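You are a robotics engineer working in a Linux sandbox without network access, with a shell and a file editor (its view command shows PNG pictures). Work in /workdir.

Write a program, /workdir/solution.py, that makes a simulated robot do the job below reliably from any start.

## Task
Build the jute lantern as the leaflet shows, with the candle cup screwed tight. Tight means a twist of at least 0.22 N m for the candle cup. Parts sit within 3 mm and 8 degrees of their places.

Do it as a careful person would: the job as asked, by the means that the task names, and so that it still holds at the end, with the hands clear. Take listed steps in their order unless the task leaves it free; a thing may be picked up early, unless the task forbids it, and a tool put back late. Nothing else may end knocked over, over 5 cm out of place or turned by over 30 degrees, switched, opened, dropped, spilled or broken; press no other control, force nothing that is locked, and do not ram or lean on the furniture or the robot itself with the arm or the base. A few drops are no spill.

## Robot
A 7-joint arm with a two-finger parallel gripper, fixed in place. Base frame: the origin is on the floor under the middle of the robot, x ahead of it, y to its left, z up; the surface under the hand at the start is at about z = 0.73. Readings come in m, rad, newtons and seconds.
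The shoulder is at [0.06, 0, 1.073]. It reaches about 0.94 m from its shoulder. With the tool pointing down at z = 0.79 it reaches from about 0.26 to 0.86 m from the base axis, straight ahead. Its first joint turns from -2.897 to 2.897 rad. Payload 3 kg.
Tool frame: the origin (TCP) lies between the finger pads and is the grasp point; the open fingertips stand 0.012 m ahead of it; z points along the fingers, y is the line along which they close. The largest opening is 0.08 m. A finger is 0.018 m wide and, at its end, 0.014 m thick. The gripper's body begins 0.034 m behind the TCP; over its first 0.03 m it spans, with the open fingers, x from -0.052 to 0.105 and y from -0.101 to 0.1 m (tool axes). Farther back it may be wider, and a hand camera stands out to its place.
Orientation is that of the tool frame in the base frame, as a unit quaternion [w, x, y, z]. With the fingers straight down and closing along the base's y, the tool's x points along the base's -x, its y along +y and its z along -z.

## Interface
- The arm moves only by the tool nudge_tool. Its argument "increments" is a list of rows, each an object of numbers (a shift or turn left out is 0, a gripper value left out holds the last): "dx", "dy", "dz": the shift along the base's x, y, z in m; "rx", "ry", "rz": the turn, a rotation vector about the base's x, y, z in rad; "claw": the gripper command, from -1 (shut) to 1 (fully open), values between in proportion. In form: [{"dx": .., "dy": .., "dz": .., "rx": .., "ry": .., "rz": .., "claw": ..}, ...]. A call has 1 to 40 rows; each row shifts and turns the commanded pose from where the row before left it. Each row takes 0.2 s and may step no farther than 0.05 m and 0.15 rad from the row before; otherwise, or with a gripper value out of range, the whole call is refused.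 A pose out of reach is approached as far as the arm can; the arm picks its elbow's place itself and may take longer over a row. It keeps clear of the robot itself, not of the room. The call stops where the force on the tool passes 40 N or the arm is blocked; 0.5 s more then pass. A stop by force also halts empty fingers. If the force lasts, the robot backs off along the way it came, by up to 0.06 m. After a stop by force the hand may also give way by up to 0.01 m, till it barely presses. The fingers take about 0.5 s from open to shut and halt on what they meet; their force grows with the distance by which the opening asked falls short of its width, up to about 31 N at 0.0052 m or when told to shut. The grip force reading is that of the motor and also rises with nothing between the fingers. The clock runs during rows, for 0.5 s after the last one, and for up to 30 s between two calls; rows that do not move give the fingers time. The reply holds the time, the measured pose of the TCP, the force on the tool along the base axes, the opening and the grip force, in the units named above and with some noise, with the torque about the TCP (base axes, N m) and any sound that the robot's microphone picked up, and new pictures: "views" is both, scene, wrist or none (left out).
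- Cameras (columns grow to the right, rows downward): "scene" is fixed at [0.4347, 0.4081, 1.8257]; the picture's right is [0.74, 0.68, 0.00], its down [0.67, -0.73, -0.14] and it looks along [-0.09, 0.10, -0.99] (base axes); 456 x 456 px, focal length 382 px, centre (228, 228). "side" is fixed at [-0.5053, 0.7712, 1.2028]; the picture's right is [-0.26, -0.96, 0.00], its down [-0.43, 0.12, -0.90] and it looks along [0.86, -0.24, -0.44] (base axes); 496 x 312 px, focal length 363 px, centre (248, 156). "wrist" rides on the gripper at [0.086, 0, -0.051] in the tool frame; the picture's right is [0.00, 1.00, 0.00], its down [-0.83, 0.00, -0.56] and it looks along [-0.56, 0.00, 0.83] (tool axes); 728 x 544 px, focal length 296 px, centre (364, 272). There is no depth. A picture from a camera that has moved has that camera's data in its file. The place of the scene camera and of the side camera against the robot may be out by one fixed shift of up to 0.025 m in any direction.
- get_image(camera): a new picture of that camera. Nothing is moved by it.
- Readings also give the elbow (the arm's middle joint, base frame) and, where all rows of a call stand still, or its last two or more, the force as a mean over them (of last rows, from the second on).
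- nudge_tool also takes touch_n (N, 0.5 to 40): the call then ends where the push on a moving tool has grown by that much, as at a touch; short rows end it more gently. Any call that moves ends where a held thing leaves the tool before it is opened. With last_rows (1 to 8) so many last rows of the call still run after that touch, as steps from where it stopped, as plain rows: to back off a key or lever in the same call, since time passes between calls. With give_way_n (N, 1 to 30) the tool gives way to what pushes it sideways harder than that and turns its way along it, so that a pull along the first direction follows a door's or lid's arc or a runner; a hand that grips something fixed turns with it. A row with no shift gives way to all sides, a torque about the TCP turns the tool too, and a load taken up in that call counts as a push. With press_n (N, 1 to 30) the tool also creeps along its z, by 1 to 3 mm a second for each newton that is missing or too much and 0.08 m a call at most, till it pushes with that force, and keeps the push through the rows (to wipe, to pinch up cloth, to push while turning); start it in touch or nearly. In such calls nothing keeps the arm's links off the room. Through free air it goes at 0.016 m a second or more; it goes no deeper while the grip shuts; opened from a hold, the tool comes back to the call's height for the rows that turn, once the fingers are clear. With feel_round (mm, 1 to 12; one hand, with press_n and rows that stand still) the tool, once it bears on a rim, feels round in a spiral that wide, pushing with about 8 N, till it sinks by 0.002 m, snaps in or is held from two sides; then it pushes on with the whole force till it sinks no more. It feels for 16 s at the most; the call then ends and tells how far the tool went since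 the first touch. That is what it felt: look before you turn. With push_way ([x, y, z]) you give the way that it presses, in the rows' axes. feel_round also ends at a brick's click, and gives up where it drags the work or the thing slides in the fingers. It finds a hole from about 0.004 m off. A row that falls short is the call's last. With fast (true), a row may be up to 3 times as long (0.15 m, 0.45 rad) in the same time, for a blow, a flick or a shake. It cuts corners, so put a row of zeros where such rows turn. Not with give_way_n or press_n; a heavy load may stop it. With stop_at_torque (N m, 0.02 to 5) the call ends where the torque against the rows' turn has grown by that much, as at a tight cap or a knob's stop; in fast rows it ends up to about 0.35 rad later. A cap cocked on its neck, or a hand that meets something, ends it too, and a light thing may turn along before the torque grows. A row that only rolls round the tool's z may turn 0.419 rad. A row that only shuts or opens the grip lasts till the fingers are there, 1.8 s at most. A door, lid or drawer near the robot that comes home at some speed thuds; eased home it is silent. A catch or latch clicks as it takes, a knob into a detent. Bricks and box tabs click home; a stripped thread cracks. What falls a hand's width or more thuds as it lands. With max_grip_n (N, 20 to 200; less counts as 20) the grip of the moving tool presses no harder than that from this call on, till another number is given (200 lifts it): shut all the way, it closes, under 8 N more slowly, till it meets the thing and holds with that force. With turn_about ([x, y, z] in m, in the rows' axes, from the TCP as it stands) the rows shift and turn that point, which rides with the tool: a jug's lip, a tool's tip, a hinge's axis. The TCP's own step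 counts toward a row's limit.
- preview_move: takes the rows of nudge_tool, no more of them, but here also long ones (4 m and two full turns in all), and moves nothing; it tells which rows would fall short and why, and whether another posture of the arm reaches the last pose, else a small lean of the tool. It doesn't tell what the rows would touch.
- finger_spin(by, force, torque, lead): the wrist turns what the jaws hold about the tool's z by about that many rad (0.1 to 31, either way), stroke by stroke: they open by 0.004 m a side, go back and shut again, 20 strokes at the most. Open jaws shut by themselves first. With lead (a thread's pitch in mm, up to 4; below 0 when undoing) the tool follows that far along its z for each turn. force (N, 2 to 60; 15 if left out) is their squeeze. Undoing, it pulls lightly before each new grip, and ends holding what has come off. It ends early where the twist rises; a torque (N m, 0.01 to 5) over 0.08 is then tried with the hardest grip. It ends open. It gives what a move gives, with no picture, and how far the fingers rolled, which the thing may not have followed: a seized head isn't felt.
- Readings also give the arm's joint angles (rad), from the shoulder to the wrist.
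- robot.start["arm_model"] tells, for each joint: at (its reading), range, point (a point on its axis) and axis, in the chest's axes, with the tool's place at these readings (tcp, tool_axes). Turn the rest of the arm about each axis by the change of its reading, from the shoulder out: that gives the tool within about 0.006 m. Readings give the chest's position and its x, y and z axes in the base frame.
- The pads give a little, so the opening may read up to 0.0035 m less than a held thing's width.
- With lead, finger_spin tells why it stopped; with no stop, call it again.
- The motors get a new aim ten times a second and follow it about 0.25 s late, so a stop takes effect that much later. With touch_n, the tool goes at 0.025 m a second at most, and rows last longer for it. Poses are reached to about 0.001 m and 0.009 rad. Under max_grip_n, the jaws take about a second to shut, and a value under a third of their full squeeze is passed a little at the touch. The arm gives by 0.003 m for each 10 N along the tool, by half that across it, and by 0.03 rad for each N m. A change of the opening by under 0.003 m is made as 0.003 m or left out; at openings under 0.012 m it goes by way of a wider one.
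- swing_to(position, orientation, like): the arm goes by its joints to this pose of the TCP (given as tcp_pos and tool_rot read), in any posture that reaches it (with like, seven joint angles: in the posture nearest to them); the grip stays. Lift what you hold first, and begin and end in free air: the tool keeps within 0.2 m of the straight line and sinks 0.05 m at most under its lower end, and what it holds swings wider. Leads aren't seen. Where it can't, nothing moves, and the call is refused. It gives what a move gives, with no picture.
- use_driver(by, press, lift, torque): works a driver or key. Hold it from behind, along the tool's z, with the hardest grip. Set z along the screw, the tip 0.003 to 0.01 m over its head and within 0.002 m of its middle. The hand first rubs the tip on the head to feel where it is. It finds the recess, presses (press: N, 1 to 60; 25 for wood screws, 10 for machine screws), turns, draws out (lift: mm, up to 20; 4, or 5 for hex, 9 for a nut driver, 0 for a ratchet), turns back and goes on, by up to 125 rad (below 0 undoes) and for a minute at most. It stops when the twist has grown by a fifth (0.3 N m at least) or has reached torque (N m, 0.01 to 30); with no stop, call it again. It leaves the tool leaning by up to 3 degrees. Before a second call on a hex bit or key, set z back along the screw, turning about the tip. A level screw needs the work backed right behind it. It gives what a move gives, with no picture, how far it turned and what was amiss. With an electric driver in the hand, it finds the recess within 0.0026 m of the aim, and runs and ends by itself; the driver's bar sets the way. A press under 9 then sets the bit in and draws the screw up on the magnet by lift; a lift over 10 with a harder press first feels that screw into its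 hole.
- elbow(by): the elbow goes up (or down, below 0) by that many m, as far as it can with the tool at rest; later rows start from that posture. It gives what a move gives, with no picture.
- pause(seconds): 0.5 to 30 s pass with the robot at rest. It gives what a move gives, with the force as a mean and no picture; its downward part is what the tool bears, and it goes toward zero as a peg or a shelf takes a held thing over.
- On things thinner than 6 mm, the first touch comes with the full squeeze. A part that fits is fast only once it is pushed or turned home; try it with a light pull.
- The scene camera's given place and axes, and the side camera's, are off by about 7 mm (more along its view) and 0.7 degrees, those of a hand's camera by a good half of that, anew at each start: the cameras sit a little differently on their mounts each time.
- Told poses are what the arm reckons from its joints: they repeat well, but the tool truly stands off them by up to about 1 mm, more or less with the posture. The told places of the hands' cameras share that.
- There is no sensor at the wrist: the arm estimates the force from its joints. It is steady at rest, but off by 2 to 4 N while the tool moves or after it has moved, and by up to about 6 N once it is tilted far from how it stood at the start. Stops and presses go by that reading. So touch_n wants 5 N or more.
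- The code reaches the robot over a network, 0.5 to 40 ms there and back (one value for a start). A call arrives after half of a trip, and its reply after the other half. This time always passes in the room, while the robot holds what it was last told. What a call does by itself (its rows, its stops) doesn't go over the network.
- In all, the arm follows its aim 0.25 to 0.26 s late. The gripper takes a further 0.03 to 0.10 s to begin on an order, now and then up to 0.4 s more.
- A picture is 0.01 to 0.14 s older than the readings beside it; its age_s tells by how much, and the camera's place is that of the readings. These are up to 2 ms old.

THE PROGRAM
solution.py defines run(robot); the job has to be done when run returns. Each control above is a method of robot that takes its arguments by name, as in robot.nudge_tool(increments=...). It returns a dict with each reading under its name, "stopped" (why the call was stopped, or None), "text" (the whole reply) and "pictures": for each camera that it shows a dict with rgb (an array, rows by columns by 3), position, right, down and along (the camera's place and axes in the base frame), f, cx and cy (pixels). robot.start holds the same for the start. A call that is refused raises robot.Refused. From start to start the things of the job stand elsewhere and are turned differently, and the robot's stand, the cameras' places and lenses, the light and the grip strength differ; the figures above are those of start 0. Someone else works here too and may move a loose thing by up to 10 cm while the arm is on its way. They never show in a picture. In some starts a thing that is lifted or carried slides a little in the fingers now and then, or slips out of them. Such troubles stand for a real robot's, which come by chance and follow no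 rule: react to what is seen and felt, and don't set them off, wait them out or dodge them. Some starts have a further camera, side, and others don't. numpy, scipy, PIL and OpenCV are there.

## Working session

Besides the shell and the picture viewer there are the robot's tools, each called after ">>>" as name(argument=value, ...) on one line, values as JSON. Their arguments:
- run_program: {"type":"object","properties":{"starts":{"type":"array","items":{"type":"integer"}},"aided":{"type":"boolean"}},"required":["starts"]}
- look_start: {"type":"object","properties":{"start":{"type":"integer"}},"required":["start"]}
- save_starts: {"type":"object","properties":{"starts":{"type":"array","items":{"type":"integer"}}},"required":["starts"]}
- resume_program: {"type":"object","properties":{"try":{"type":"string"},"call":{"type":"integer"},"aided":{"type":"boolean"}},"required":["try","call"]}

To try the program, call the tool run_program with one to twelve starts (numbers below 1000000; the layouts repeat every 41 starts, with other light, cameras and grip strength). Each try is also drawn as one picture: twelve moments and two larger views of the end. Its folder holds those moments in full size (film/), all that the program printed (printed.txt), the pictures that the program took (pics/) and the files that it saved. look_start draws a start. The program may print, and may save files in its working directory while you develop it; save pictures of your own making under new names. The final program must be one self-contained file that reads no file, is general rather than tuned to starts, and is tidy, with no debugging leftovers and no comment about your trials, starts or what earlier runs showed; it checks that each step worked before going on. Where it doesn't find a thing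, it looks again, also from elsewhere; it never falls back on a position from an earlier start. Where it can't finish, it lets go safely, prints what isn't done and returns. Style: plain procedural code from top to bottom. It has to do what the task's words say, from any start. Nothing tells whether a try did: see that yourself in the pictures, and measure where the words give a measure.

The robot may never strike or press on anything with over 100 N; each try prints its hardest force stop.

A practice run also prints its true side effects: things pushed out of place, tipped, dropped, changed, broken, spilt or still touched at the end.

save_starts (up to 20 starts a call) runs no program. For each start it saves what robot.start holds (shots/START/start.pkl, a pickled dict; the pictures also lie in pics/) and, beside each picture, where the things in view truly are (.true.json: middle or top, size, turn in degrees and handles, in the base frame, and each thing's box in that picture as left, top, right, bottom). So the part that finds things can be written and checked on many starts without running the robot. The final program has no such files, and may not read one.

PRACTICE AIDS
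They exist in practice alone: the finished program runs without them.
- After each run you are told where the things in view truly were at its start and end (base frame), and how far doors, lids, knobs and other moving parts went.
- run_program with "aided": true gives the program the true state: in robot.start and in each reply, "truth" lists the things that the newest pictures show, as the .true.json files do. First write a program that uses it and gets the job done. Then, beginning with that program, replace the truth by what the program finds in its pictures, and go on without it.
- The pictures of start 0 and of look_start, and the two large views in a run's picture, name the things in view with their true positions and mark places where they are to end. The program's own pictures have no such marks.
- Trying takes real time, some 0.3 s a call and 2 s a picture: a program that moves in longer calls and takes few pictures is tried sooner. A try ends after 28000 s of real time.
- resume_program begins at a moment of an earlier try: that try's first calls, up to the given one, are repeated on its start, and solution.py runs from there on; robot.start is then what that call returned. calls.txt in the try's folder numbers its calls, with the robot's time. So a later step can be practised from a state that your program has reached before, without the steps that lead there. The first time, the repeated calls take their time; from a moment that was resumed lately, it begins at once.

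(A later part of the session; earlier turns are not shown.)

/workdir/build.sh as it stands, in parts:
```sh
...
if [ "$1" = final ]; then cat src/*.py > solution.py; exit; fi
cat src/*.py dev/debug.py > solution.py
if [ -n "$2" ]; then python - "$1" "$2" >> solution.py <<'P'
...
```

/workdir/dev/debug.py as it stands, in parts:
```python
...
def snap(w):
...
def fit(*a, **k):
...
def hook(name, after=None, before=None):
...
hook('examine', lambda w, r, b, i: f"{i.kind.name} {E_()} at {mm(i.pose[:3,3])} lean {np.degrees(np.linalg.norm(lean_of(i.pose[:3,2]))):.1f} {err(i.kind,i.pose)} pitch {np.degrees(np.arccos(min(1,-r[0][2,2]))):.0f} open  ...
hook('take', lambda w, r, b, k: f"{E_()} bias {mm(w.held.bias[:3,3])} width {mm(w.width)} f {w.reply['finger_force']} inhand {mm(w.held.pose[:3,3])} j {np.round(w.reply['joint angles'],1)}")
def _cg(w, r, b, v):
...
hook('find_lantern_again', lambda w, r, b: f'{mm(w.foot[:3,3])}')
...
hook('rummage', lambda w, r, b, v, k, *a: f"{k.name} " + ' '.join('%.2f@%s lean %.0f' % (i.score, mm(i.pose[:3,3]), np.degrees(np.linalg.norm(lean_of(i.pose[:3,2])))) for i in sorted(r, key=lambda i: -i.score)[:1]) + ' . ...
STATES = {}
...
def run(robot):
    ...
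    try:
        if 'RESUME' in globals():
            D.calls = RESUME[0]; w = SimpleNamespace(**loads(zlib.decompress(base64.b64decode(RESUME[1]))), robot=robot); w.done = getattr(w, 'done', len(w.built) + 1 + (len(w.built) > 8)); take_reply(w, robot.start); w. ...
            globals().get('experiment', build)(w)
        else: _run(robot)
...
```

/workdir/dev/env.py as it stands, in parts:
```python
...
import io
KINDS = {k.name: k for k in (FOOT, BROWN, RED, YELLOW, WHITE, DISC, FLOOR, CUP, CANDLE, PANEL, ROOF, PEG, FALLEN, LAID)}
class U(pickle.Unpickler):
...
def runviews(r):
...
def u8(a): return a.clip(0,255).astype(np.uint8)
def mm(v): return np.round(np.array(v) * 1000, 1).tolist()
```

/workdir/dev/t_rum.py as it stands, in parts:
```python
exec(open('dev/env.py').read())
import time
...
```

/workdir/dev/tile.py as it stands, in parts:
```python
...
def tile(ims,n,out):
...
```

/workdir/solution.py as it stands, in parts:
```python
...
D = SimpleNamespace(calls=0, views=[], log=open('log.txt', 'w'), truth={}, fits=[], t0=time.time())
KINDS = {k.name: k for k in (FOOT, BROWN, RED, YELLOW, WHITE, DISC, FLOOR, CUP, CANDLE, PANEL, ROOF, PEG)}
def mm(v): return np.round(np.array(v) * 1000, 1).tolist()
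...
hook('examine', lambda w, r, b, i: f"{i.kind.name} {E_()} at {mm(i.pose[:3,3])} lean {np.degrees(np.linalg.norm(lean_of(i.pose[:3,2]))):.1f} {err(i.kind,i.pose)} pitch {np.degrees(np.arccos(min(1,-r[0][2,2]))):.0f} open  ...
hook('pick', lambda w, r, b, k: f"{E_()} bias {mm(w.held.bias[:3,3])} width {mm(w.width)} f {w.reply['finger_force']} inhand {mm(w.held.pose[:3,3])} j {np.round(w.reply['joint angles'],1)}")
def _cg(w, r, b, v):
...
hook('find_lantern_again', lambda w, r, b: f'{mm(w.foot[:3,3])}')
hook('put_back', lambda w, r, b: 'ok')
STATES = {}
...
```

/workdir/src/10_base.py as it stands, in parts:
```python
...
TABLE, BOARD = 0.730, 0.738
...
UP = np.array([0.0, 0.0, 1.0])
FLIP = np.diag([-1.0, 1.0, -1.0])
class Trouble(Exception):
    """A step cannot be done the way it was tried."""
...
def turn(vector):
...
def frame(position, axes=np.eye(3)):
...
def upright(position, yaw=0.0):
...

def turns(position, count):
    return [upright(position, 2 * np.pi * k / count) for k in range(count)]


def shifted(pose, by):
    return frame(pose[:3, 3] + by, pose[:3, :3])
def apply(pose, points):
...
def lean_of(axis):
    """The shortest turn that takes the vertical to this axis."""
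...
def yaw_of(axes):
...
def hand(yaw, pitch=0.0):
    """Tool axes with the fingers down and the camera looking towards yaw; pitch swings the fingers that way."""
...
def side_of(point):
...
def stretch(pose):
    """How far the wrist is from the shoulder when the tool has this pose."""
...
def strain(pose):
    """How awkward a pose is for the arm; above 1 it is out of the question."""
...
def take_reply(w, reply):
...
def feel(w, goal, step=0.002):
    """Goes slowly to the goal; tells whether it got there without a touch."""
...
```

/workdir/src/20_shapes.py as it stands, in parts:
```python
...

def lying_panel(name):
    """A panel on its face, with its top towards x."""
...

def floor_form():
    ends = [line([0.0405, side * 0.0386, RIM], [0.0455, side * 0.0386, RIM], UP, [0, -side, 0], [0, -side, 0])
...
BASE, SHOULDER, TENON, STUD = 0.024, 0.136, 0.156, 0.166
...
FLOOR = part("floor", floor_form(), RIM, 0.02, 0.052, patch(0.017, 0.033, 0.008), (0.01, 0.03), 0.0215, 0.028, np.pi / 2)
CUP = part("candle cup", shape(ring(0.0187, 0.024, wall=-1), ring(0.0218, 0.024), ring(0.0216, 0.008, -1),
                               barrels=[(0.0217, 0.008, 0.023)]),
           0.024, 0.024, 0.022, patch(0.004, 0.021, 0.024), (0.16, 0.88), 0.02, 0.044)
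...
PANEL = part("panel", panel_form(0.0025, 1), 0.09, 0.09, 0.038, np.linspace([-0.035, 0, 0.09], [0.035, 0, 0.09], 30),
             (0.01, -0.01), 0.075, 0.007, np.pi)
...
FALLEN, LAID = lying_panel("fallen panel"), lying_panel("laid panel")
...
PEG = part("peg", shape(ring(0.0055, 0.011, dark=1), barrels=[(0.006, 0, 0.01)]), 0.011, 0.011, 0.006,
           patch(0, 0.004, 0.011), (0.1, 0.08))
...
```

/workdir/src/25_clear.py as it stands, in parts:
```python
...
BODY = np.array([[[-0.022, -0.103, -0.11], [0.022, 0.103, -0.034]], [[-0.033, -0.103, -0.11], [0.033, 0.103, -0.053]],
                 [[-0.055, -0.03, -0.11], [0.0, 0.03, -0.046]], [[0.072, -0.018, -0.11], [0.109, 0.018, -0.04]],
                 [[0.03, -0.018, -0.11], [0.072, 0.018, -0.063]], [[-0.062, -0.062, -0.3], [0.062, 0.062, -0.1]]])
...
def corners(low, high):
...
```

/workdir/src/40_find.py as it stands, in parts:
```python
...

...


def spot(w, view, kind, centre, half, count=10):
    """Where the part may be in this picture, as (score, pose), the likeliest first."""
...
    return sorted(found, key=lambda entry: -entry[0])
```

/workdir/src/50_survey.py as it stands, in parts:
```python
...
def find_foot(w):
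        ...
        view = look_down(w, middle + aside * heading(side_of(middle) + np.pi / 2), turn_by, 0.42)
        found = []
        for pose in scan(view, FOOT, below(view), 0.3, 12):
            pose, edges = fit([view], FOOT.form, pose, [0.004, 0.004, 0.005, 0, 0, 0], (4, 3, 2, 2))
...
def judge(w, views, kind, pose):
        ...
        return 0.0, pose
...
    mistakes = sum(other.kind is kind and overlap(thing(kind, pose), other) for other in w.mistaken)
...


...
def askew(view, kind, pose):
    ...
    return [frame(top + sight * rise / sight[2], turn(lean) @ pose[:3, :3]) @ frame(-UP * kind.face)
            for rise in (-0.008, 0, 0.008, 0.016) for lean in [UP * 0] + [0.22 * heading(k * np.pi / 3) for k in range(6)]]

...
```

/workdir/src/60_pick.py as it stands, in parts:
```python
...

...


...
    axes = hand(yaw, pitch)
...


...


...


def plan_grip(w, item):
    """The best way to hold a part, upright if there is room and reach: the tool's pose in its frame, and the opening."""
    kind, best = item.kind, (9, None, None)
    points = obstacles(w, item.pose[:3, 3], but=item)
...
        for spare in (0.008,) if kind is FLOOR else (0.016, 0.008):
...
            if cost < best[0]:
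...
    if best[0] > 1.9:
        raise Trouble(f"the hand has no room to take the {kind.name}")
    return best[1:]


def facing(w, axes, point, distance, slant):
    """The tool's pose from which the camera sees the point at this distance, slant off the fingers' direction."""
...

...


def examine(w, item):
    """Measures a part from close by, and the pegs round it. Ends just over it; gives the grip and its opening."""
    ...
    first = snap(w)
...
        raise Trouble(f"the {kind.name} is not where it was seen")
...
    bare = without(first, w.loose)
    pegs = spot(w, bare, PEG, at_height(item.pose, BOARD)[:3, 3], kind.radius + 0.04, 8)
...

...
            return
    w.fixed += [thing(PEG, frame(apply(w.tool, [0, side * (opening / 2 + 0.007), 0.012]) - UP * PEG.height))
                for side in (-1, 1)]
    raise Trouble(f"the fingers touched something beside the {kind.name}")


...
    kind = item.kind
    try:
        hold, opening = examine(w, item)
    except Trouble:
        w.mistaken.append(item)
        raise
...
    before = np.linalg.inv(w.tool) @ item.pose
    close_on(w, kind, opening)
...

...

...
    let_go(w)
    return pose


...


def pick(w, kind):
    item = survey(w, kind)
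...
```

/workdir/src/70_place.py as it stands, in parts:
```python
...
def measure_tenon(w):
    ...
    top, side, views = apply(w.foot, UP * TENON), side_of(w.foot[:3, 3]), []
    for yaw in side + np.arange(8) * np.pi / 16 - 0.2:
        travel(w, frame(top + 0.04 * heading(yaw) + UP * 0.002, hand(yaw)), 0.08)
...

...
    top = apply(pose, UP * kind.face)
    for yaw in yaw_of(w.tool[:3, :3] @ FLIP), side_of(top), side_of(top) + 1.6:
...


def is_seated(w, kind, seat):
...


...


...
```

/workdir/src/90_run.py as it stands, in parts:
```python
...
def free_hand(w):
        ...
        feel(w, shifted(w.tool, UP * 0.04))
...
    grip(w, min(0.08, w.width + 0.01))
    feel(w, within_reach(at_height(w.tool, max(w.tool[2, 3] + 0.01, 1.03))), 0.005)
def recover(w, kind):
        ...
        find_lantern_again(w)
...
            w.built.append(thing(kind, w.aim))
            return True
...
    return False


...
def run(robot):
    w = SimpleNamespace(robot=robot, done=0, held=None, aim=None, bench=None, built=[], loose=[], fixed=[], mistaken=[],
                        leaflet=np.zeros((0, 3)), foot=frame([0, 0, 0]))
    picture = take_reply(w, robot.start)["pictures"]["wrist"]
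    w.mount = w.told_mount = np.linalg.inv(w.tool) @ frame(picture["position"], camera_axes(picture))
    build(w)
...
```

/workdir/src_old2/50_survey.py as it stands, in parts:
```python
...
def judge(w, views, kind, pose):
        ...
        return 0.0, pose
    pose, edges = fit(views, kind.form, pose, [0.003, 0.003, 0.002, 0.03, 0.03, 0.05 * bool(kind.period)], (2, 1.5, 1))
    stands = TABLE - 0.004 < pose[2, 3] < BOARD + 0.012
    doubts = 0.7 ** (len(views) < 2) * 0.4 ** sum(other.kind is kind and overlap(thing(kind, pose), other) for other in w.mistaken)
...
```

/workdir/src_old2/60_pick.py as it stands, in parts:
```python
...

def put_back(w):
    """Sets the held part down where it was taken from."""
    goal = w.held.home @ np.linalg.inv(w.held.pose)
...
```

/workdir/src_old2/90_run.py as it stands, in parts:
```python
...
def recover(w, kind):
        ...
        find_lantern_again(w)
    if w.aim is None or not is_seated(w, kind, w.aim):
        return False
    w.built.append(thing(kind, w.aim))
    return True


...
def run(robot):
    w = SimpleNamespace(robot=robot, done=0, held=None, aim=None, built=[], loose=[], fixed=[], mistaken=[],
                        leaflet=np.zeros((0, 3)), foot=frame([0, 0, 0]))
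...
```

View /workdir/v/a.png

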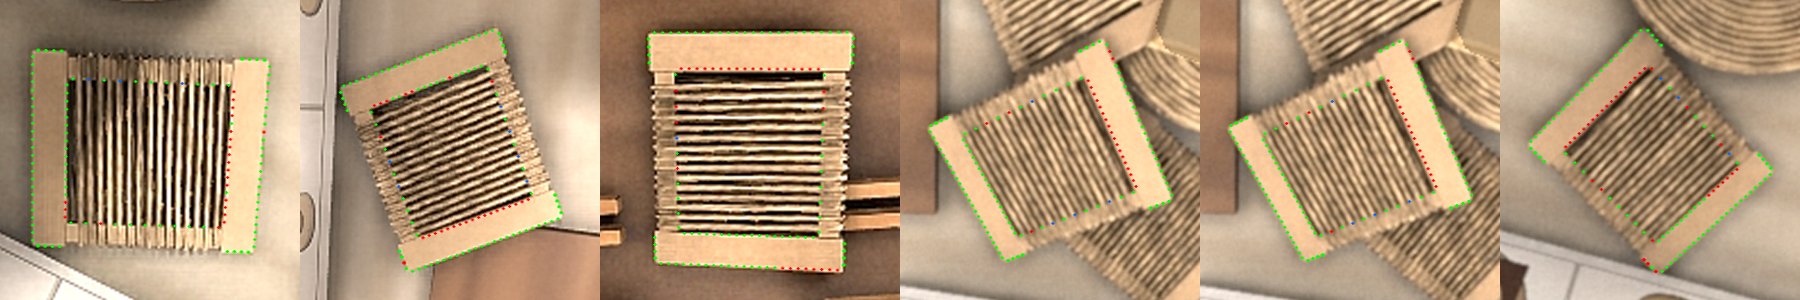

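```bash
cd /workdir && grep -c "def rummage" src/50_survey.py && python - <<'E'
def sub(f,a,b):
    s=open('src/'+f).read(); assert s.count(a)==1,(f,a,s.count(a)); open('src/'+f,'w').write(s.replace(a,b))
s=open('src/20_shapes.py').read(); i=s.index('def lying_panel'); j=s.index('def floor_form')
open('src/20_shapes.py','w').write(s[:i]+s[i:j].replace('0.032','0.031')+s[j:])

s=open('src/60_pick.py').read(); i=s.index('def plan_grip'); j=s.index('def facing')
s=s[:i]+'''RAISING = (0.0, -0.7, 0.025)


def grasp(kind, yaw, pitch, along):
    """The tool's pose in a part's frame when it holds the part, this far along x from its middle."""
    axes = hand(yaw, pitch)
    return frame([along, 0, kind.grip - 0.008 + 0.009 * abs(np.sin(pitch))] - 0.008 * axes[:, 2], axes)


def grasps(kind):
    """The ways to hold a part, as yaw, pitch and place along it."""
    step = {PANEL.name: np.pi, FALLEN.name: np.pi, FLOOR.name: np.pi / 4}.get(kind.name, np.pi / 12)
    return [RAISING] if kind is LAID else [(yaw, pitch, along) for pitch in (0, -0.2, 0.2, -0.35, 0.35, -0.5, 0.5, -0.65)
                                           for along in ((0, 0.03, -0.03) if kind is FALLEN else (0,))
                                           for yaw in np.arange(0, 6.28, step)]


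def crowding(tool, opening, points):
    """How badly the hand lacks room; above 1 it is out of the question."""
    lowest = min(apply(tool, corners(*box))[:, 2].min() for box in BODY)
    room = min(clearance(tool, opening, points), lowest - BOARD)
    return 20 * max(0, 0.01 - room) + 150 * max(0, 0.003 - room)


def plan_grip(w, item):
    """The best way to hold a part, upright if there is room and reach: the tool's pose in its frame, and the opening."""
    kind, best = item.kind, (9, None, None)
    points = obstacles(w, item.pose[:3, 3], but=item)
    for yaw, pitch, along in grasps(kind):
        hold = grasp(kind, yaw, pitch, along)
        for spare in (0.008,) if kind is FLOOR else (0.016, 0.008):
            opening = min(0.08, kind.width + spare)
            cost = strain(item.pose @ hold) + 0.6 * abs(pitch) + 0.5 * max(pitch, 0) - 5 * spare
            cost += (0.15 + (kind is CUP)) * bool(pitch)
            if cost < best[0]:
                cost += crowding(item.pose @ hold, opening, points)
                best = min(best, (cost, hold, opening), key=lambda entry: entry[0])
    if best[0] > 1.9:
        raise Trouble(f"the hand has no room to take the {kind.name}")
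    return best[1:]


'''+s[j:]
open('src/60_pick.py','w').write(s)

sub('60_pick.py','''def examine(w, item):''','''def top_first(view, pose):
    """A lying panel's pose, turned so that x runs to its top, where the winding leaves a dark gap."""
    strip = np.array([[x, y, 0.006] for x in (0.0275, 0.0285, 0.0295) for y in np.linspace(-0.022, 0.022, 20)])
    return min(pose, pose @ upright([0, 0, 0], np.pi), key=lambda pose: sample(view.rgb, project(view, apply(pose, strip))).mean())


def examine(w, item):''')
sub('60_pick.py','''    found = spot(w, first, kind, item.pose[:3, 3], 0.02, 3)
    if not found or found[0][0] < 0.12:
        raise Trouble(f"the {kind.name} is not where it was seen")
    item.pose = found[0][1]
''','''    found = spot(w, first, kind, item.pose[:3, 3], 0.02, 3) + [rate(w, [first], kind, item.pose, (6, 4, 2, 1.5, 1))]
    score, pose = max(found, key=lambda entry: entry[0])
    if score < 0.12:
        raise Trouble(f"the {kind.name} is not where it was seen")
    item.pose = top_first(first, pose) if kind is FALLEN or kind is LAID else pose
''')
sub('60_pick.py','''def pick(w, kind):
    """Takes a part of this kind and lifts it off its place."""
    item = survey(w, kind)
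    try:
        hold, opening = examine(w, item)
    except Trouble:
        w.mistaken.append(item)
        raise
    goal = item.pose @ hold
    go(w, shifted(goal, UP * (kind.height - kind.grip + 0.02)), step=0.01)
    if not (feel(w, shifted(goal, UP * 0.005), 0.003) and feel(w, goal)) and w.tool[2, 3] > goal[2, 3] + 0.0025:
        w.fixed += [thing(PEG, frame(apply(w.tool, [0, side * (opening / 2 + 0.007), 0.012]) - UP * PEG.height))
                    for side in (-1, 1)]
        raise Trouble(f"the fingers touched something beside the {kind.name}")
    before''','''def straddle(w, item, hold, opening):
    """Lowers the open fingers round the part; if they touch something, again a little to either side."""
    kind, up = item.kind, item.pose[:3, 2]
    for aside in 0, 0.0015, -0.0015:
        goal = item.pose @ hold @ frame([0, aside, 0])
        go(w, shifted(goal, up * (kind.height - kind.grip + 0.02)), step=0.01)
        if feel(w, shifted(goal, up * 0.005), 0.003) and feel(w, goal) or w.tool[2, 3] < goal[2, 3] + 0.0025:
            return
    w.fixed += [thing(PEG, frame(apply(w.tool, [0, side * (opening / 2 + 0.007), 0.012]) - UP * PEG.height))
                for side in (-1, 1)]
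    raise Trouble(f"the fingers touched something beside the {kind.name}")


def take(w, item):
    """Grips a loose part and lifts it off its place."""
    kind = item.kind
    try:
        hold, opening = examine(w, item)
    except Trouble:
        w.mistaken.append(item)
        raise
    straddle(w, item, hold, opening)
    before''')
s=open('src/60_pick.py').read(); i=s.index('def put_back')
s=s[:i]+'''def set_down(w, poses, *next_holds):
    """Sets the held part down in the one of these poses that best suits the hand, now and for the next holds."""
    def cost(pose):
        return sum(strain(pose @ hold) + abs(stretch(pose @ hold) - 0.5) + crowding(pose @ hold, 0.08, points) for hold in holds)

    holds, points = [np.linalg.inv(w.held.pose), *next_holds], obstacles(w, poses[0][:3, 3])
    pose = min(poses, key=cost)
    travel(w, shifted(pose @ holds[0], UP * 0.03))
    feel(w, shifted(pose @ holds[0], -UP * 0.003))
    let_go(w)
    return pose


def stand_up(w, item):
    """Lays a fallen panel on the bench, grips it there at a slant, and swings it upright."""
    places = turns(w.bench, 24)
    take(w, item)
    take(w, thing(LAID, set_down(w, places, grasp(LAID, *RAISING))))
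    on_end = frame([0.0035, 0, 0.045], turn([0, -np.pi / 2, 0]))
    pose = set_down(w, [place @ on_end for place in places]) @ np.linalg.inv(on_end)
    go(w, w.tool @ frame([0, 0, -0.04]), step=0.01)
    return thing(PANEL, pose @ upright([0, 0, 0], np.pi / 2))


def pick(w, kind):
    item = survey(w, kind)
    take(w, stand_up(w, item) if item.kind is FALLEN else item)
'''
open('src/60_pick.py','w').write(s)

# turns moves to the poses
sub('70_place.py','''def turns(position, count):
    return [upright(position, 2 * np.pi * k / count) for k in range(count)]


''','')
sub('10_base.py','''def shifted(''','''def turns(position, count):
    return [upright(position, 2 * np.pi * k / count) for k in range(count)]


def shifted(''')
sub('70_place.py','''    pick(w, kind)
    seat, goal = line_up(w, turns(UP * SHOULDER''','''    pick(w, kind)
    if w.bench is None:
        w.bench = w.held.home[:3, 3]
    seat, goal = line_up(w, turns(UP * SHOULDER''')

# rate shared by spot, judge and examine
sub('40_find.py','''def spot(w''','''def rate(w, views, kind, pose, spreads=(2, 1.5, 1)):
    """Fits a part to the pictures; gives a score for its edges and hue, and its pose."""
    pose, edges = fit(views, kind.form, pose, [0.003, 0.003, 0.001 * min(2, len(views)), 0.03, 0.03, 0.05 * bool(kind.period)], spreads)
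    return edges * max(likeness(w, view, kind, pose) for view in views), pose


def spot(w''')
s=open('src/40_find.py').read(); i=s.index('    found = []\n    for pose in scan(view, kind, centre')
s=s[:i]+'''    found = [rate(w, [view], kind, pose) for pose in scan(view, kind, centre, half, count) if likeness(w, view, kind, pose) > 0.1]
    return sorted(found, key=lambda entry: -entry[0])
'''
open('src/40_find.py','w').write(s)
sub('50_survey.py','''    pose, edges = fit(views, kind.form, pose, [0.003, 0.003, 0.002, 0.03, 0.03, 0.05 * bool(kind.period)], (2, 1.5, 1))
''','''    score, pose = rate(w, views, kind, pose)
''')
sub('50_survey.py','''    doubts = 0.7 ** (len(views) < 2) * 0.4 ** mistakes * (pose[2, 3] > TABLE - 0.004)
    return edges * max(likeness(w, view, kind, pose) for view in views) * doubts, pose
''','''    return score * 0.7 ** (len(views) < 2) * 0.4 ** mistakes * (pose[2, 3] > TABLE - 0.004), pose
''')

# looking round a seat, and retaking
sub('70_place.py','''def is_seated(w, kind, seat):
    """Looks, from up to three sides, whether the part is on its seat."""
    pose = w.foot @ seat
    top = apply(pose, UP * kind.face)
    for yaw in yaw_of(w.tool[:3, :3] @ FLIP), side_of(top), side_of(top) + 1.6:
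        travel(w, lifted_clear(w, facing(w, hand(yaw), top, 0.17, 0.6), 0.08, [thing(kind, pose)]), 0.08)
        if shows(w, snap(w), kind, pose):
            return True
    return False
''','''def look_round(w, kind, pose, distance):
    """Pictures of a part's place on the lantern from three sides, each taken only when it is asked for."""
    top = apply(pose, UP * kind.face)
    for yaw in yaw_of(w.tool[:3, :3] @ FLIP), side_of(top), side_of(top) + 1.6:
        travel(w, lifted_clear(w, facing(w, hand(yaw), top, distance, 0.6), 0.08, [thing(kind, pose)]), 0.08)
        yield snap(w)


def is_seated(w, kind, seat):
    return any(shows(w, view, kind, w.foot @ seat) for view in look_round(w, kind, w.foot @ seat, 0.17))


def stuck_on_lantern(w, kind, seat):
    """A list with the part in it, if it has stayed on the lantern beside or above its seat."""
    views = list(look_round(w, kind, w.foot @ seat, 0.24))
    rises = np.arange(0, max(0.02, TENON - seat[2, 3]), 0.016)
    found = rummage(w, views, kind, [(view, apply(w.foot @ seat, UP * rise)) for view in views for rise in rises], 0.05)
    return sorted((item for item in found if item.score > SURE), key=lambda item: -item.score)[:1]
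''')
sub('90_run.py','''        put_back(w)
''','''        set_down(w, [w.held.home])
''')
sub('90_run.py','''    if w.aim is None or not is_seated(w, kind, w.aim):
        return False
    w.built.append(thing(kind, w.aim))
    return True
''','''    if w.aim is not None:
        if is_seated(w, kind, w.aim):
            w.built.append(thing(kind, w.aim))
            return True
        w.loose = stuck_on_lantern(w, kind, w.aim)
    return False
''')
sub('90_run.py','range(6)','range(8)')
sub('90_run.py','aim=None, built','aim=None, bench=None, built')

s=open('dev/debug.py').read()
s=s.replace("ROOF, PEG)}","ROOF, PEG, FALLEN, LAID)}").replace("hook('pick',","hook('take',").replace("hook('put_back', lambda w, r, b: 'ok')","""hook('set_down', lambda w, r, b, *a: f"{mm(r[:3,3])} F {w.reply['force']} j {np.round(w.reply['joint angles'],1)}")
hook('rummage', lambda w, r, b, v, k, *a: f"{k.name} " + ' '.join('%.2f@%s lean %.0f' % (i.score, mm(i.pose[:3,3]), np.degrees(np.linalg.norm(lean_of(i.pose[:3,2])))) for i in sorted(r, key=lambda i: -i.score)[:1]) + ' .')""")
s=s.replace("take_reply(w, robot.start)\n","take_reply(w, robot.start); w.bench = getattr(w, 'bench', globals().get('BENCH'))\n")
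open('dev/debug.py','w').write(s)
s=open('dev/env.py').read().replace("ROOF, PEG)}","ROOF, PEG, FALLEN, LAID)}"); open('dev/env.py','w').write(s)
E
sed -i 's/in (pick|draw_tight)/in (take|draw_tight)/; s/in pick/in take/' dev/sum.py
grep "===== end" runs/033_*/log.txt; grep "examine floor" runs/033_*/log.txt | cut -c1-110
```

```text
1
runs/033_start1/log.txt:[271 v74] ===== end [341.5, -314.6, 728.8]
runs/033_start12/log.txt:[260 v71] ===== end [613.7, 169.6, 728.1]
runs/033_start15/log.txt:[245 v67] ===== end [615.4, 120.0, 728.9]
runs/033_start2/log.txt:[247 v67] ===== end [279.4, 447.9, 728.3]
runs/033_start5/log.txt:[255 v70] ===== end [385.3, 413.8, 729.4]
runs/033_start8/log.txt:[253 v71] ===== end [614.9, 169.6, 728.5]
runs/033_start1/log.txt:[55 v22] examine floor e=0.85 at [104.6, -386.9, 738.2] lean 0.0 err [-0.4, 0.1, 0.2] 
runs/033_start12/log.txt:[63 v24] examine floor e=0.78 at [561.4, -10.4, 737.6] lean 0.0 err [-0.6, -0.4, -0.4
runs/033_start15/log.txt:[55 v22] examine floor e=0.84 at [507.2, -59.1, 738.3] lean 0.0 err [0.2, -0.1, 0.3] 
runs/033_start2/log.txt:[57 v22] examine floor e=0.80 at [326.5, 193.5, 737.8] lean 0.0 err [-0.5, -0.5, -0.2]
runs/033_start5/log.txt:[55 v22] examine floor e=0.90 at [454.1, 160.1, 739.0] lean 0.0 err [0.1, 0.1, 1.0] ya
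runs/033_start8/log.txt:[54 v22] examine floor e=0.78 at [465.0, -62.1, 737.4] lean 0.0 err [0.0, -0.1, -0.6] 
```

```bash
cd /workdir && cat > dev/x_res.py <<'E'

def experiment(w):
    w.loose = []; w.done = 12; w.held = None
    if w.bench is None: w.bench = np.array(B)
    build(w); free_hand(w)
E
(echo "B=[0.1046,-0.3869,0.738]"; cat dev/x_res.py) > dev/x.py; ./build.sh runs/033_start1 271 dev/x.py
```

```text
(no output)
```

>>> resume_program(try="033_start1", call=271, aided=true)

```text
start 1: the program ran to its end; ended at 1968 s after 451 calls; force stops 1, the hardest at 40 N; side effects: none; picture: runs/034_start1/film.png
truly, at the start (base frame, m): wound drum middle [0.477, -0.231, 0.749], turned -126.0 degrees; walnut disc middle [0.475, 0.016, 0.743], turned 58.0 degrees; wound drum middle [0.569, 0.065, 0.749], turned -155.0 degrees; walnut disc middle [0.481, -0.115, 0.743], turned 91.0 degrees; wound drum middle [0.668, -0.109, 0.748], turned 89.0 degrees; walnut disc middle [0.425, -0.07, 0.743], turned 60.0 degrees; wound drum middle [0.504, -0.047, 0.747], turned -61.0 degrees; slotted lantern floor middle [0.105, -0.387, 0.748], turned -54.0 degrees; battery candle middle [0.184, -0.473, 0.764], turned 21.0 degrees; wound shade panel middle [0.215, -0.499, 0.783], turned -133.0 degrees; wound shade panel middle [0.252, -0.533, 0.783], turned -133.0 degrees; wound shade panel middle [0.12, -0.602, 0.783], turned -133.0 degrees; wound shade panel middle [0.157, -0.636, 0.783], turned -133.0 degrees; lantern roof middle [-0.055, -0.514, 0.756], turned 147.0 degrees; candle cup middle [0.028, -0.599, 0.75], turned -34.0 degrees; drum board middle [0.509, -0.092, 0.737], turned -136.0 degrees
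truly, at the end (base frame, m): wound drum middle [0.477, -0.231, 0.749], turned -126.0 degrees; walnut disc middle [0.475, 0.016, 0.743], turned 58.0 degrees; wound drum middle [0.569, 0.065, 0.749], turned -155.0 degrees; walnut disc middle [0.481, -0.115, 0.743], turned 91.0 degrees; wound drum middle [0.668, -0.109, 0.748], turned 89.0 degrees; walnut disc middle [0.425, -0.07, 0.743], turned 60.0 degrees; wound drum middle [0.504, -0.047, 0.747], turned -61.0 degrees; slotted lantern floor middle [0.342, -0.314, 0.874], turned -53.0 degrees; battery candle middle [0.342, -0.314, 0.924], turned 53.0 degrees; wound shade panel middle [0.404, -0.408, 0.734], turned -80.0 degrees; wound shade panel middle [0.282, -0.375, 0.75], turned -105.0 degrees; wound shade panel middle [0.35, -0.431, 0.738], turned 164.0 degrees; wound shade panel middle [0.379, -0.286, 0.915], turned 127.0 degrees; lantern roof middle [-0.056, -0.514, 0.756], turned 147.0 degrees; candle cup middle [0.342, -0.314, 0.898], turned 5.0 degrees; leaflet middle [0.563, -0.47, 0.863], turned -139.0 degrees
Setback: the fingers did not close on the fallen panel.
Setback: the fingers did not close on the fallen panel.
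Setback: the fingers did not close on the fallen panel.
Setback: the fingers did not close on the fallen panel.
Setback: the fingers touched something beside the fallen panel.
Setback: the hand has no room to take the fallen panel.
Setback: the fingers touched something beside the fallen panel.
Setback: the fingers touched something beside the fallen panel.
```

```bash
cd /workdir && cut -c1-190 runs/034_start1/log.txt | grep -v "TROUBLE in straddle\|find_lantern_again\|=====" | head -48; python - <<'E'
exec(open('dev/env.py').read())
V=runviews('034_start1')
L=[v for v in V[1:] if v.by=='examine'][2:8]
tile([cv2.resize(u8(v.rgb[:480,44:684]*1.1),(560,420)) for v in L],3,'v/a.png')
E
```

```text
[283 v4] survey roof[-56,-514]48 panel[156,-636]48 panel[253,-449]31 panel[238,-520]28 panel[206,-409]28
[288 v6] examine panel e=0.58 at [155.3, -635.3, 738.6] lean 0.0 err [-0.7, -0.3, 0.6] yaw 0.4 pitch 0 open 0.023 wrist 1.4 room 20.0
[294 v7] take e=0.42 bias [0.2, 0.0, -1.2] width 5.3 f 26.1 inhand [-0.4, -0.6, 74.3] j [-1.3  0.6 -0.1  1.8  0.1  0.7 -2.3]
[300 v9] check_grip e=0.61 n=1 slide [-1.2, -0.0, 1.2] twist [-0.   0.6  0.2] err [-1.1, -0.5, 0.9] yaw 0.1
[300 v9] locate e=0.83 top [342.0, -314.7, 884.9] moved [-0.1, 0.0, 0.1] yaw 33.4 lean [0.08 0.17]
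[304 v9]   stop  [0.3776, -0.2905, 0.9448] [1.4, 0.6, 3.8] 0.0053
[304 v9] insert calls 2 off [-0.5, 0.4, 3.2] F [1.4, 0.6, 3.8]
[308 v10] is_seated True panel views 1 like 1.00 e=0.58 off [0.7, 1.2, 0.2] err [-1.0, -1.1, 0.3] yaw -0.6 t=643 real=518
[344 v22] rummage panel 0.22@[219.7, -560.0, 731.7] lean 13 .
[344 v22] rummage fallen panel 0.69@[344.5, -429.6, 744.9] lean 15 .
[344 v22] survey roof[-56,-514]52
[349 v24] examine fallen panel e=0.73 at [345.1, -429.5, 744.1] lean 15.6 err [0.3, -0.5, -0.6] yaw 89.3 pitch 0 open 0.080 wrist 1.5 room -0.6000000238418579
[354 v24]   stop stopped in row 1: the force on the tool passed its limit at  [0.3455, -0.4325, 0.756] [1.0, 0.0, -0.2] 0.0726
[355 v24] TROUBLE in take the fingers did not close on the fallen panel last fit 0.73
[397 v37] rummage panel 0.24@[254.0, -447.2, 740.8] lean 13 .
[397 v37] rummage fallen panel 0.60@[345.5, -428.8, 743.9] lean 19 .
[397 v37] survey roof[-56,-515]51
[402 v39] examine fallen panel e=0.67 at [346.0, -428.6, 743.1] lean 19.9 err [-0.3, 0.2, -0.6] yaw 89.7 pitch 0 open 0.080 wrist 1.5 room -0.5
[407 v39] TROUBLE in take the fingers did not close on the fallen panel last fit 0.67
[449 v52] rummage panel 0.24@[249.3, -445.9, 748.2] lean 13 .
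[449 v52] rummage fallen panel 0.66@[346.3, -429.4, 743.9] lean 19 .
[449 v52] survey roof[-56,-514]51
[454 v54] examine fallen panel e=0.64 at [346.6, -429.5, 743.3] lean 19.4 err [-0.7, -0.7, -0.4] yaw 89.5 pitch 0 open 0.080 wrist 1.5 room 0.699999988079071
[459 v54] TROUBLE in take the fingers did not close on the fallen panel last fit 0.64
[501 v67] rummage panel 0.22@[267.9, -437.8, 745.5] lean 1 .
[501 v67] rummage fallen panel 0.55@[346.6, -429.8, 741.1] lean 15 .
[501 v67] survey roof[-56,-515]52
[506 v69] examine fallen panel e=0.70 at [347.7, -430.0, 743.2] lean 19.0 err [-0.6, -0.1, -0.5] yaw 89.8 pitch 0 open 0.080 wrist 1.5 room -1.100000023841858
[511 v69] TROUBLE in take the fingers did not close on the fallen panel last fit 0.7
[553 v82] rummage panel 0.21@[219.1, -559.9, 731.9] lean 13 .
[553 v82] rummage fallen panel 0.67@[282.9, -374.8, 747.4] lean 18 .
[553 v82] survey roof[-56,-514]51
[560 v83] swing_to  None [0.2494, -0.3677, 1.0812] None [ 0.12 -1.4  -1.19  2.52 -0.79  1.2  -3.31]
[562 v84] examine fallen panel e=0.67 at [282.8, -374.3, 747.2] lean 19.9 err [0.0, -0.2, 0.5] yaw 88.8 pitch 20 open 0.080 wrist 3.1 room 4.699999809265137
[564 v84]   stop  [0.2448, -0.3715, 0.7683] [-0.6, -1.3, 1.8] 0.0802
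[566 v84]   stop  [0.2444, -0.3734, 0.7685] [-1.1, 0.4, 2.0] 0.0798
[568 v84]   stop  [0.2458, -0.3701, 0.7684] [0.0, -0.7, 1.8] 0.0802
[568 v84] TROUBLE in take the fingers touched something beside the fallen panel last fit 0.67
[574 v84] swing_to  None [0.3737, -0.3114, 1.0795] None [-0.74 -0.16  0.04  2.19 -0.21  1.39 -0.58]
[612 v97] rummage panel 0.23@[207.1, -524.8, 738.1] lean 1 .
[612 v97] rummage fallen panel 0.70@[282.4, -374.9, 748.1] lean 18 .
[612 v97] survey roof[-56,-514]51
[612 v97] TROUBLE in examine the hand has no room to take the fallen panel last fit 0.66
[612 v97] TROUBLE in take the hand has no room to take the fallen panel last fit 0.66
[653 v110] rummage panel 0.21@[219.1, -559.4, 732.0] lean 13 .
[653 v110] rummage fallen panel 0.65@[349.2, -431.3, 736.1] lean 5 .
[653 v110] survey roof[-56,-515]51
[658 v112] examine fallen panel e=0.75 at [349.7, -431.4, 735.1] lean 6.1 err [-0.7, -0.5, 0.6] yaw -89.4 pitch 11 open 0.080 wrist 1.5 room 1.600000023841858
```

View /workdir/v/a.png

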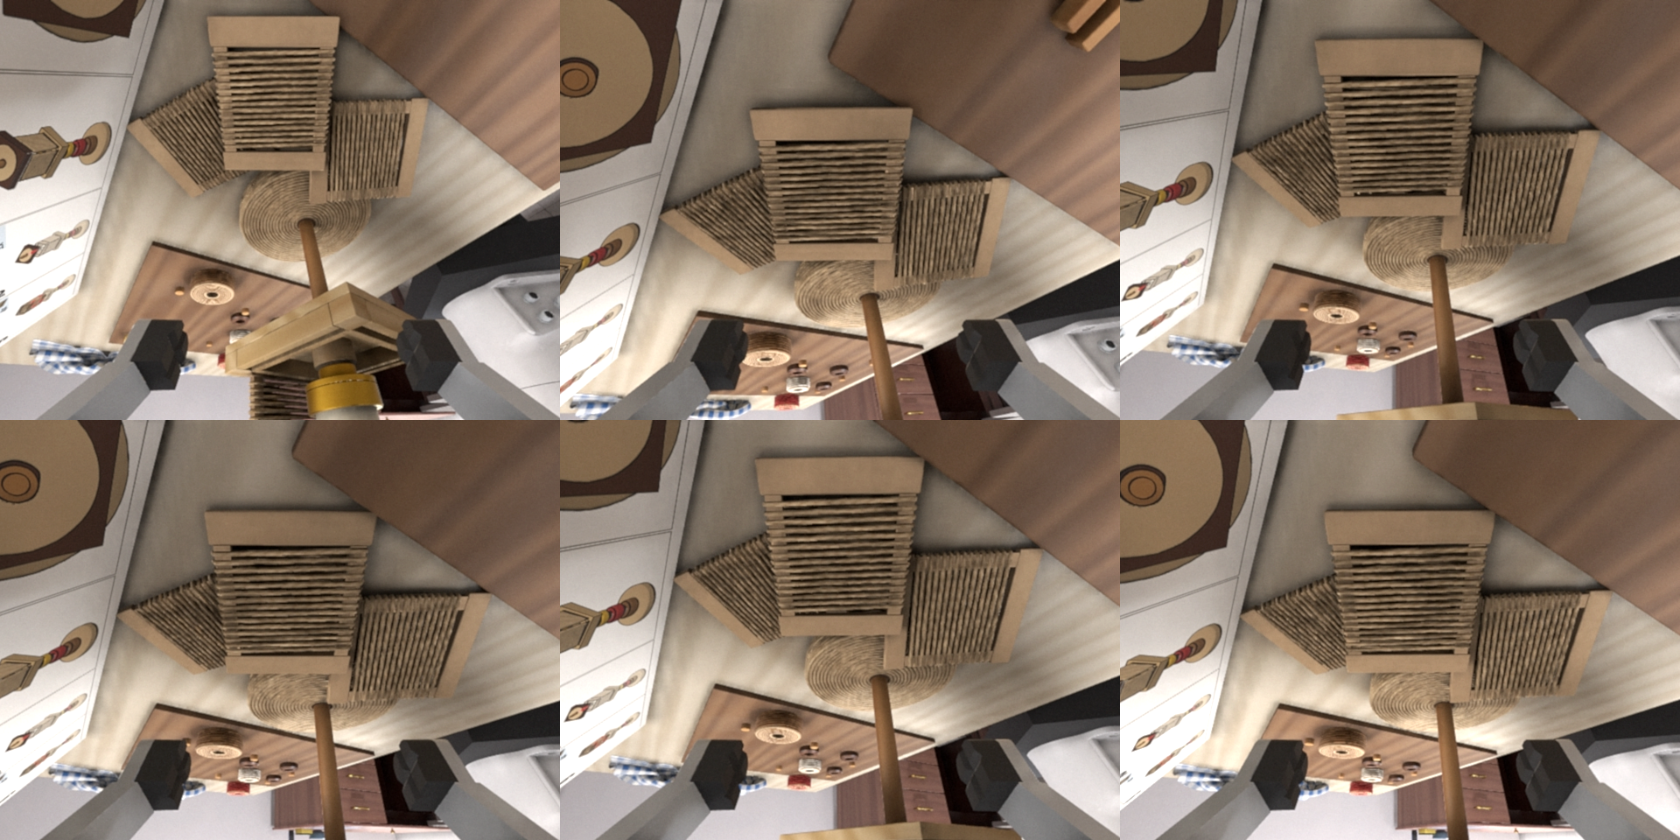

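```bash
cd /workdir && ls runs/034_start1 | head; sed -n '352,357p;404,409p;456,460p' runs/034_start1/calls.txt | cut -c1-260; ls runs/034_start1/film | head -30
```

```text
calls.txt
dev.pkl
film
film.png
log.txt
pics
printed.txt
solution.py
352 782.2 s nudge_tool
353 783.8 s nudge_tool
354 784.5 s nudge_tool
355 785.6 s nudge_tool
356 787.0 s nudge_tool
357 795.5 s nudge_tool
404 941.5 s nudge_tool
405 942.6 s nudge_tool
406 944.1 s nudge_tool
407 945.4 s nudge_tool
408 946.5 s nudge_tool
409 955.0 s nudge_tool
456 1101.8 s nudge_tool
457 1103.0 s nudge_tool
458 1104.3 s nudge_tool
459 1105.6 s nudge_tool
460 1106.7 s nudge_tool
00_0s.png
01_40s.png
02_95s.png
03_134s.png
04_259s.png
05_417s.png
06_641s.png
07_933s.png
08_1227s.png
09_1460s.png
10_1720s.png
11_1968s.png
```

```bash
cd /workdir && cat >> dev/debug.py <<'E'
hook('grip', lambda w, r, b, o: f"to {mm(o)} width {mm(r)} f {w.reply['finger_force']} F {w.reply['force']}" if o < 0.002 and (r > 0.06 or r < 0.002) else '')
E
grep "=====" runs/033_start5/log.txt | tail -3; (echo "B=[0.4541,0.1601,0.738]"; cat dev/x_res.py) > dev/x.py; ./build.sh runs/033_start5 $(grep "===== 12" runs/033_start5/log.txt | tail -1 | sed 's/\[\([0-9]*\).*/\1/') dev/x.py
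```

```text
[203 v57] ===== 12 panel
[228 v63] ===== 12 panel
[255 v70] ===== end [385.3, 413.8, 729.4]
```

>>> resume_program(try="033_start5", call=228, aided=true)

```text
start 5: the program ran to its end; ended at 1842 s after 761 calls; force stops 0; side effects: none; picture: runs/035_start5/film.png
truly, at the start (base frame, m): wound drum middle [0.274, 0.525, 0.749], turned 70.0 degrees; walnut disc middle [0.093, 0.529, 0.743], turned 94.0 degrees; wound drum middle [0.097, 0.692, 0.749], turned 74.0 degrees; walnut disc middle [0.158, 0.625, 0.743], turned 130.0 degrees; wound drum middle [0.243, 0.747, 0.746], turned 152.0 degrees; walnut disc middle [0.198, 0.484, 0.743], turned -125.0 degrees; wound drum middle [0.037, 0.57, 0.747], turned 113.0 degrees; slotted lantern floor middle [0.454, 0.16, 0.748], turned -47.0 degrees; battery candle middle [0.493, 0.249, 0.764], turned 36.0 degrees; wound shade panel middle [0.596, 0.279, 0.783], turned -47.0 degrees; wound shade panel middle [0.633, 0.313, 0.783], turned -47.0 degrees; wound shade panel middle [0.692, 0.177, 0.783], turned -47.0 degrees; wound shade panel middle [0.728, 0.211, 0.783], turned -47.0 degrees; lantern roof middle [0.563, 0.043, 0.756], turned -47.0 degrees; candle cup middle [0.609, 0.149, 0.75], turned -19.0 degrees; lantern foot middle [0.385, 0.414, 0.813], turned -45.0 degrees
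truly, at the end (base frame, m): wound drum middle [0.274, 0.525, 0.749], turned 70.0 degrees; walnut disc middle [0.093, 0.529, 0.743], turned 94.0 degrees; wound drum middle [0.097, 0.692, 0.749], turned 74.0 degrees; walnut disc middle [0.158, 0.625, 0.743], turned 130.0 degrees; wound drum middle [0.243, 0.747, 0.746], turned 152.0 degrees; walnut disc middle [0.198, 0.484, 0.743], turned -125.0 degrees; wound drum middle [0.037, 0.57, 0.747], turned 113.0 degrees; slotted lantern floor middle [0.385, 0.414, 0.874], turned -50.0 degrees; battery candle middle [0.386, 0.415, 0.924], turned 81.0 degrees; wound shade panel middle [0.418, 0.443, 0.915], turned -50.0 degrees; wound shade panel middle [0.629, 0.312, 0.783], turned -46.0 degrees; wound shade panel middle [0.612, 0.215, 0.748], turned -50.0 degrees; wound shade panel middle [0.719, 0.203, 0.783], turned -46.0 degrees; lantern roof middle [0.559, 0.036, 0.756], turned -46.0 degrees; candle cup middle [0.385, 0.414, 0.898], turned 21.0 degrees; shade board middle [0.576, 0.163, 0.739], turned -46.0 degrees
Setback: the panel does not go in.
Setback: the panel does not go in.
Setback: the panel does not go in.
Setback: the panel does not go in.
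Setback: the panel does not go in.
Setback: the panel does not go in.
Setback: the panel does not go in.
Setback: the panel does not go in.
```

```bash
cd /workdir; cut -c1-175 runs/035_start5/log.txt | grep -v "TROUBLE in straddle\|find_lantern_again\|=====\|  stop" | head -44
```

```text
[241 v3] swing_to  None [0.0838, 0.6518, 1.081] None [ 1.58  0.2   0.    1.86 -0.34  0.89 -2.12]
[243 v4] survey roof[564,44]49 panel[627,304]58 panel[615,247]53 panel[727,209]48 panel[674,181]34
[248 v6] examine panel e=0.58 at [624.3, 303.6, 738.0] lean 0.0 err [-4.7, -5.4, -0.0] yaw -0.1 pitch 0 open 0.023 wrist 1.0 room 5.400000095367432
[254 v7] take e=0.75 bias [-0.7, 0.0, 0.2] width 5.3 f 27.5 inhand [0.5, 0.9, 75.0] j [ 0.8  0.6 -0.3  1.9  0.3  0.7 -2. ]
[260 v9] check_grip e=0.70 n=1 slide [-1.0, -0.4, 0.3] twist [-0.2  0.   0.2] err [-1.1, -0.6, 1.5] yaw 0.2
[260 v9] locate e=0.77 top [385.2, 414.0, 885.7] moved [0.0, 0.2, 0.2] yaw 34.7 lean [-0.07 -0.14]
[312 v9] TROUBLE in insert the panel does not go in last fit 0.19
[319 v9] set_down [624.3, 303.6, 738.0] F [-0.9, 0.5, -1.0] j [ 0.7  0.6 -0.3  1.9  0.2  0.7 -2. ]
[336 v14] survey roof[559,36]48 panel[614,232]63 panel[625,307]61 panel[667,175]39 panel[716,202]33
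[341 v16] examine panel e=0.44 at [615.9, 233.0, 738.4] lean 0.0 err [3.9, 18.0, 35.4] yaw 1.4 pitch 0 open 0.023 wrist 1.1 room 15.199999809265137
[345 v16] grip to 0.0 width 0.0 f 21.7 F [-2.8, -1.0, -0.4]
[347 v17] take e=0.37 bias [-1.1, -0.0, -0.1] width 0.0 f 21.8 inhand [-0.5, 0.9, 74.4] j [ 0.6  0.5 -0.2  2.   0.2  0.6 -2. ]
[353 v19] check_grip e=0.35 n=31 slide [-0.5, 0.2, 7.8] twist [0.  5.3 0.3] err [14.0, -14.8, 92.9] yaw -1.0
[353 v19] locate e=0.76 top [385.0, 414.1, 885.3] moved [-0.2, -0.1, -0.7] yaw 36.3 lean [-0.08 -0.08]
[405 v19] TROUBLE in insert the panel does not go in last fit 0.19
[412 v19] set_down [615.9, 233.0, 738.4] F [-0.8, 2.8, -0.9] j [ 0.6  0.5 -0.2  2.   0.1  0.6 -2. ]
[432 v25] survey roof[559,36]48 panel[625,307]66 panel[606,226]64 panel[616,240]40 panel[668,176]38
[437 v27] examine panel e=0.71 at [625.6, 307.2, 738.9] lean 0.0 err [0.6, 0.2, 0.9] yaw 0.1 pitch 0 open 0.023 wrist 1.0 room 9.699999809265137
[443 v28] take e=0.76 bias [0.2, -0.0, -0.8] width 5.3 f 27.8 inhand [0.4, 0.6, 75.6] j [ 0.6  0.6 -0.1  1.8  0.   0.7 -1.9]
[449 v30] check_grip e=0.75 n=1 slide [0.2, 0.1, 0.1] twist [ 0.3 -0.5 -0. ] err [-0.2, -0.3, 0.2] yaw 0.3
[449 v30] locate e=0.50 top [385.0, 414.2, 885.7] moved [0.0, 0.1, 0.4] yaw 39.8 lean [-0.26 -0.09]
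[501 v30] TROUBLE in insert the panel does not go in last fit 0.18
[508 v30] set_down [625.6, 307.2, 738.9] F [-1.3, -0.9, -2.8] j [ 0.5  0.6  0.   1.9  0.   0.7 -1.8]
[528 v36] survey roof[559,36]52 panel[623,310]66 panel[625,221]57 panel[710,207]40 panel[691,156]29
[533 v38] examine panel e=0.63 at [623.0, 309.2, 738.7] lean 0.0 err [-0.0, 0.2, 0.7] yaw -0.1 pitch 0 open 0.023 wrist 1.0 room 17.100000381469727
[539 v39] take e=0.75 bias [0.3, 0.0, -0.2] width 5.3 f 27.9 inhand [0.5, 0.2, 75.6] j [ 0.5  0.6  0.   1.9 -0.   0.7 -1.8]
[545 v41] check_grip e=0.78 n=1 slide [-0.0, 0.1, -0.0] twist [-0.2 -0.  -0. ] err [-0.6, -0.5, 0.5] yaw -0.3
[545 v41] locate e=0.66 top [384.8, 413.9, 885.4] moved [-0.2, -0.2, -0.2] yaw 39.5 lean [-0.25 -0.32]
[597 v41] TROUBLE in insert the panel does not go in last fit 0.2
[604 v41] set_down [623.0, 309.2, 738.7] F [-1.7, 1.4, -3.4] j [ 0.4  0.6  0.1  1.9 -0.1  0.7 -1.8]
[621 v46] survey roof[559,37]51 panel[614,232]64 panel[624,309]64 panel[718,202]46 panel[664,172]38
[626 v48] examine panel e=0.35 at [619.5, 237.2, 738.1] lean 0.0 err [7.5, 22.2, 35.1] yaw 5.4 pitch 0 open 0.023 wrist 1.2 room 10.300000190734863
[630 v48] grip to 0.0 width 0.0 f 22.0 F [-1.3, 1.5, 0.0]
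[632 v49] take e=0.44 bias [-1.4, 0.0, 0.1] width 0.0 f 22.1 inhand [0.1, -0.3, 75.7] j [ 0.2  0.5  0.2  2.  -0.2  0.6 -1.8]
[638 v51] check_grip e=0.25 n=31 slide [-1.3, -0.2, 0.4] twist [ 0.  -0.8 -0.7] err [2.3, 1.8, 99.7] yaw 0.5
[638 v51] locate e=0.66 top [385.0, 413.9, 885.4] moved [-0.1, -0.3, -0.6] yaw 39.2 lean [-0.05 -0.25]
[690 v51] TROUBLE in insert the panel does not go in last fit 0.19
[697 v51] set_down [619.5, 237.2, 738.1] F [-2.5, -0.2, -0.7] j [ 0.2  0.5  0.3  2.  -0.2  0.7 -1.8]
[717 v56] swing_to  None [0.0842, 0.652, 1.0806] None [ 1.58  0.19  0.    1.87 -0.34  0.87 -2.13]
[719 v57] survey roof[559,36]53 panel[624,310]73 panel[622,222]64 panel[708,210]49 panel[593,167]18
[724 v59] examine panel e=0.66 at [623.4, 308.5, 738.6] lean 0.0 err [-0.6, -0.5, 0.6] yaw -0.3 pitch 0 open 0.023 wrist 1.0 room 16.899999618530273
[730 v60] take e=0.76 bias [0.7, 0.0, -0.5] width 5.3 f 27.4 inhand [-0.5, -0.1, 74.9] j [ 0.8  0.6 -0.3  1.9  0.3  0.7 -2. ]
[736 v62] check_grip e=0.77 n=1 slide [-0.5, 0.0, -0.2] twist [-0.   0.5 -0.1] err [-0.8, 0.8, 0.8] yaw 0.1
[736 v62] locate e=0.73 top [385.0, 414.2, 885.5] moved [0.0, 0.3, 0.1] yaw 40.1 lean [-0.21 -0.19]
```

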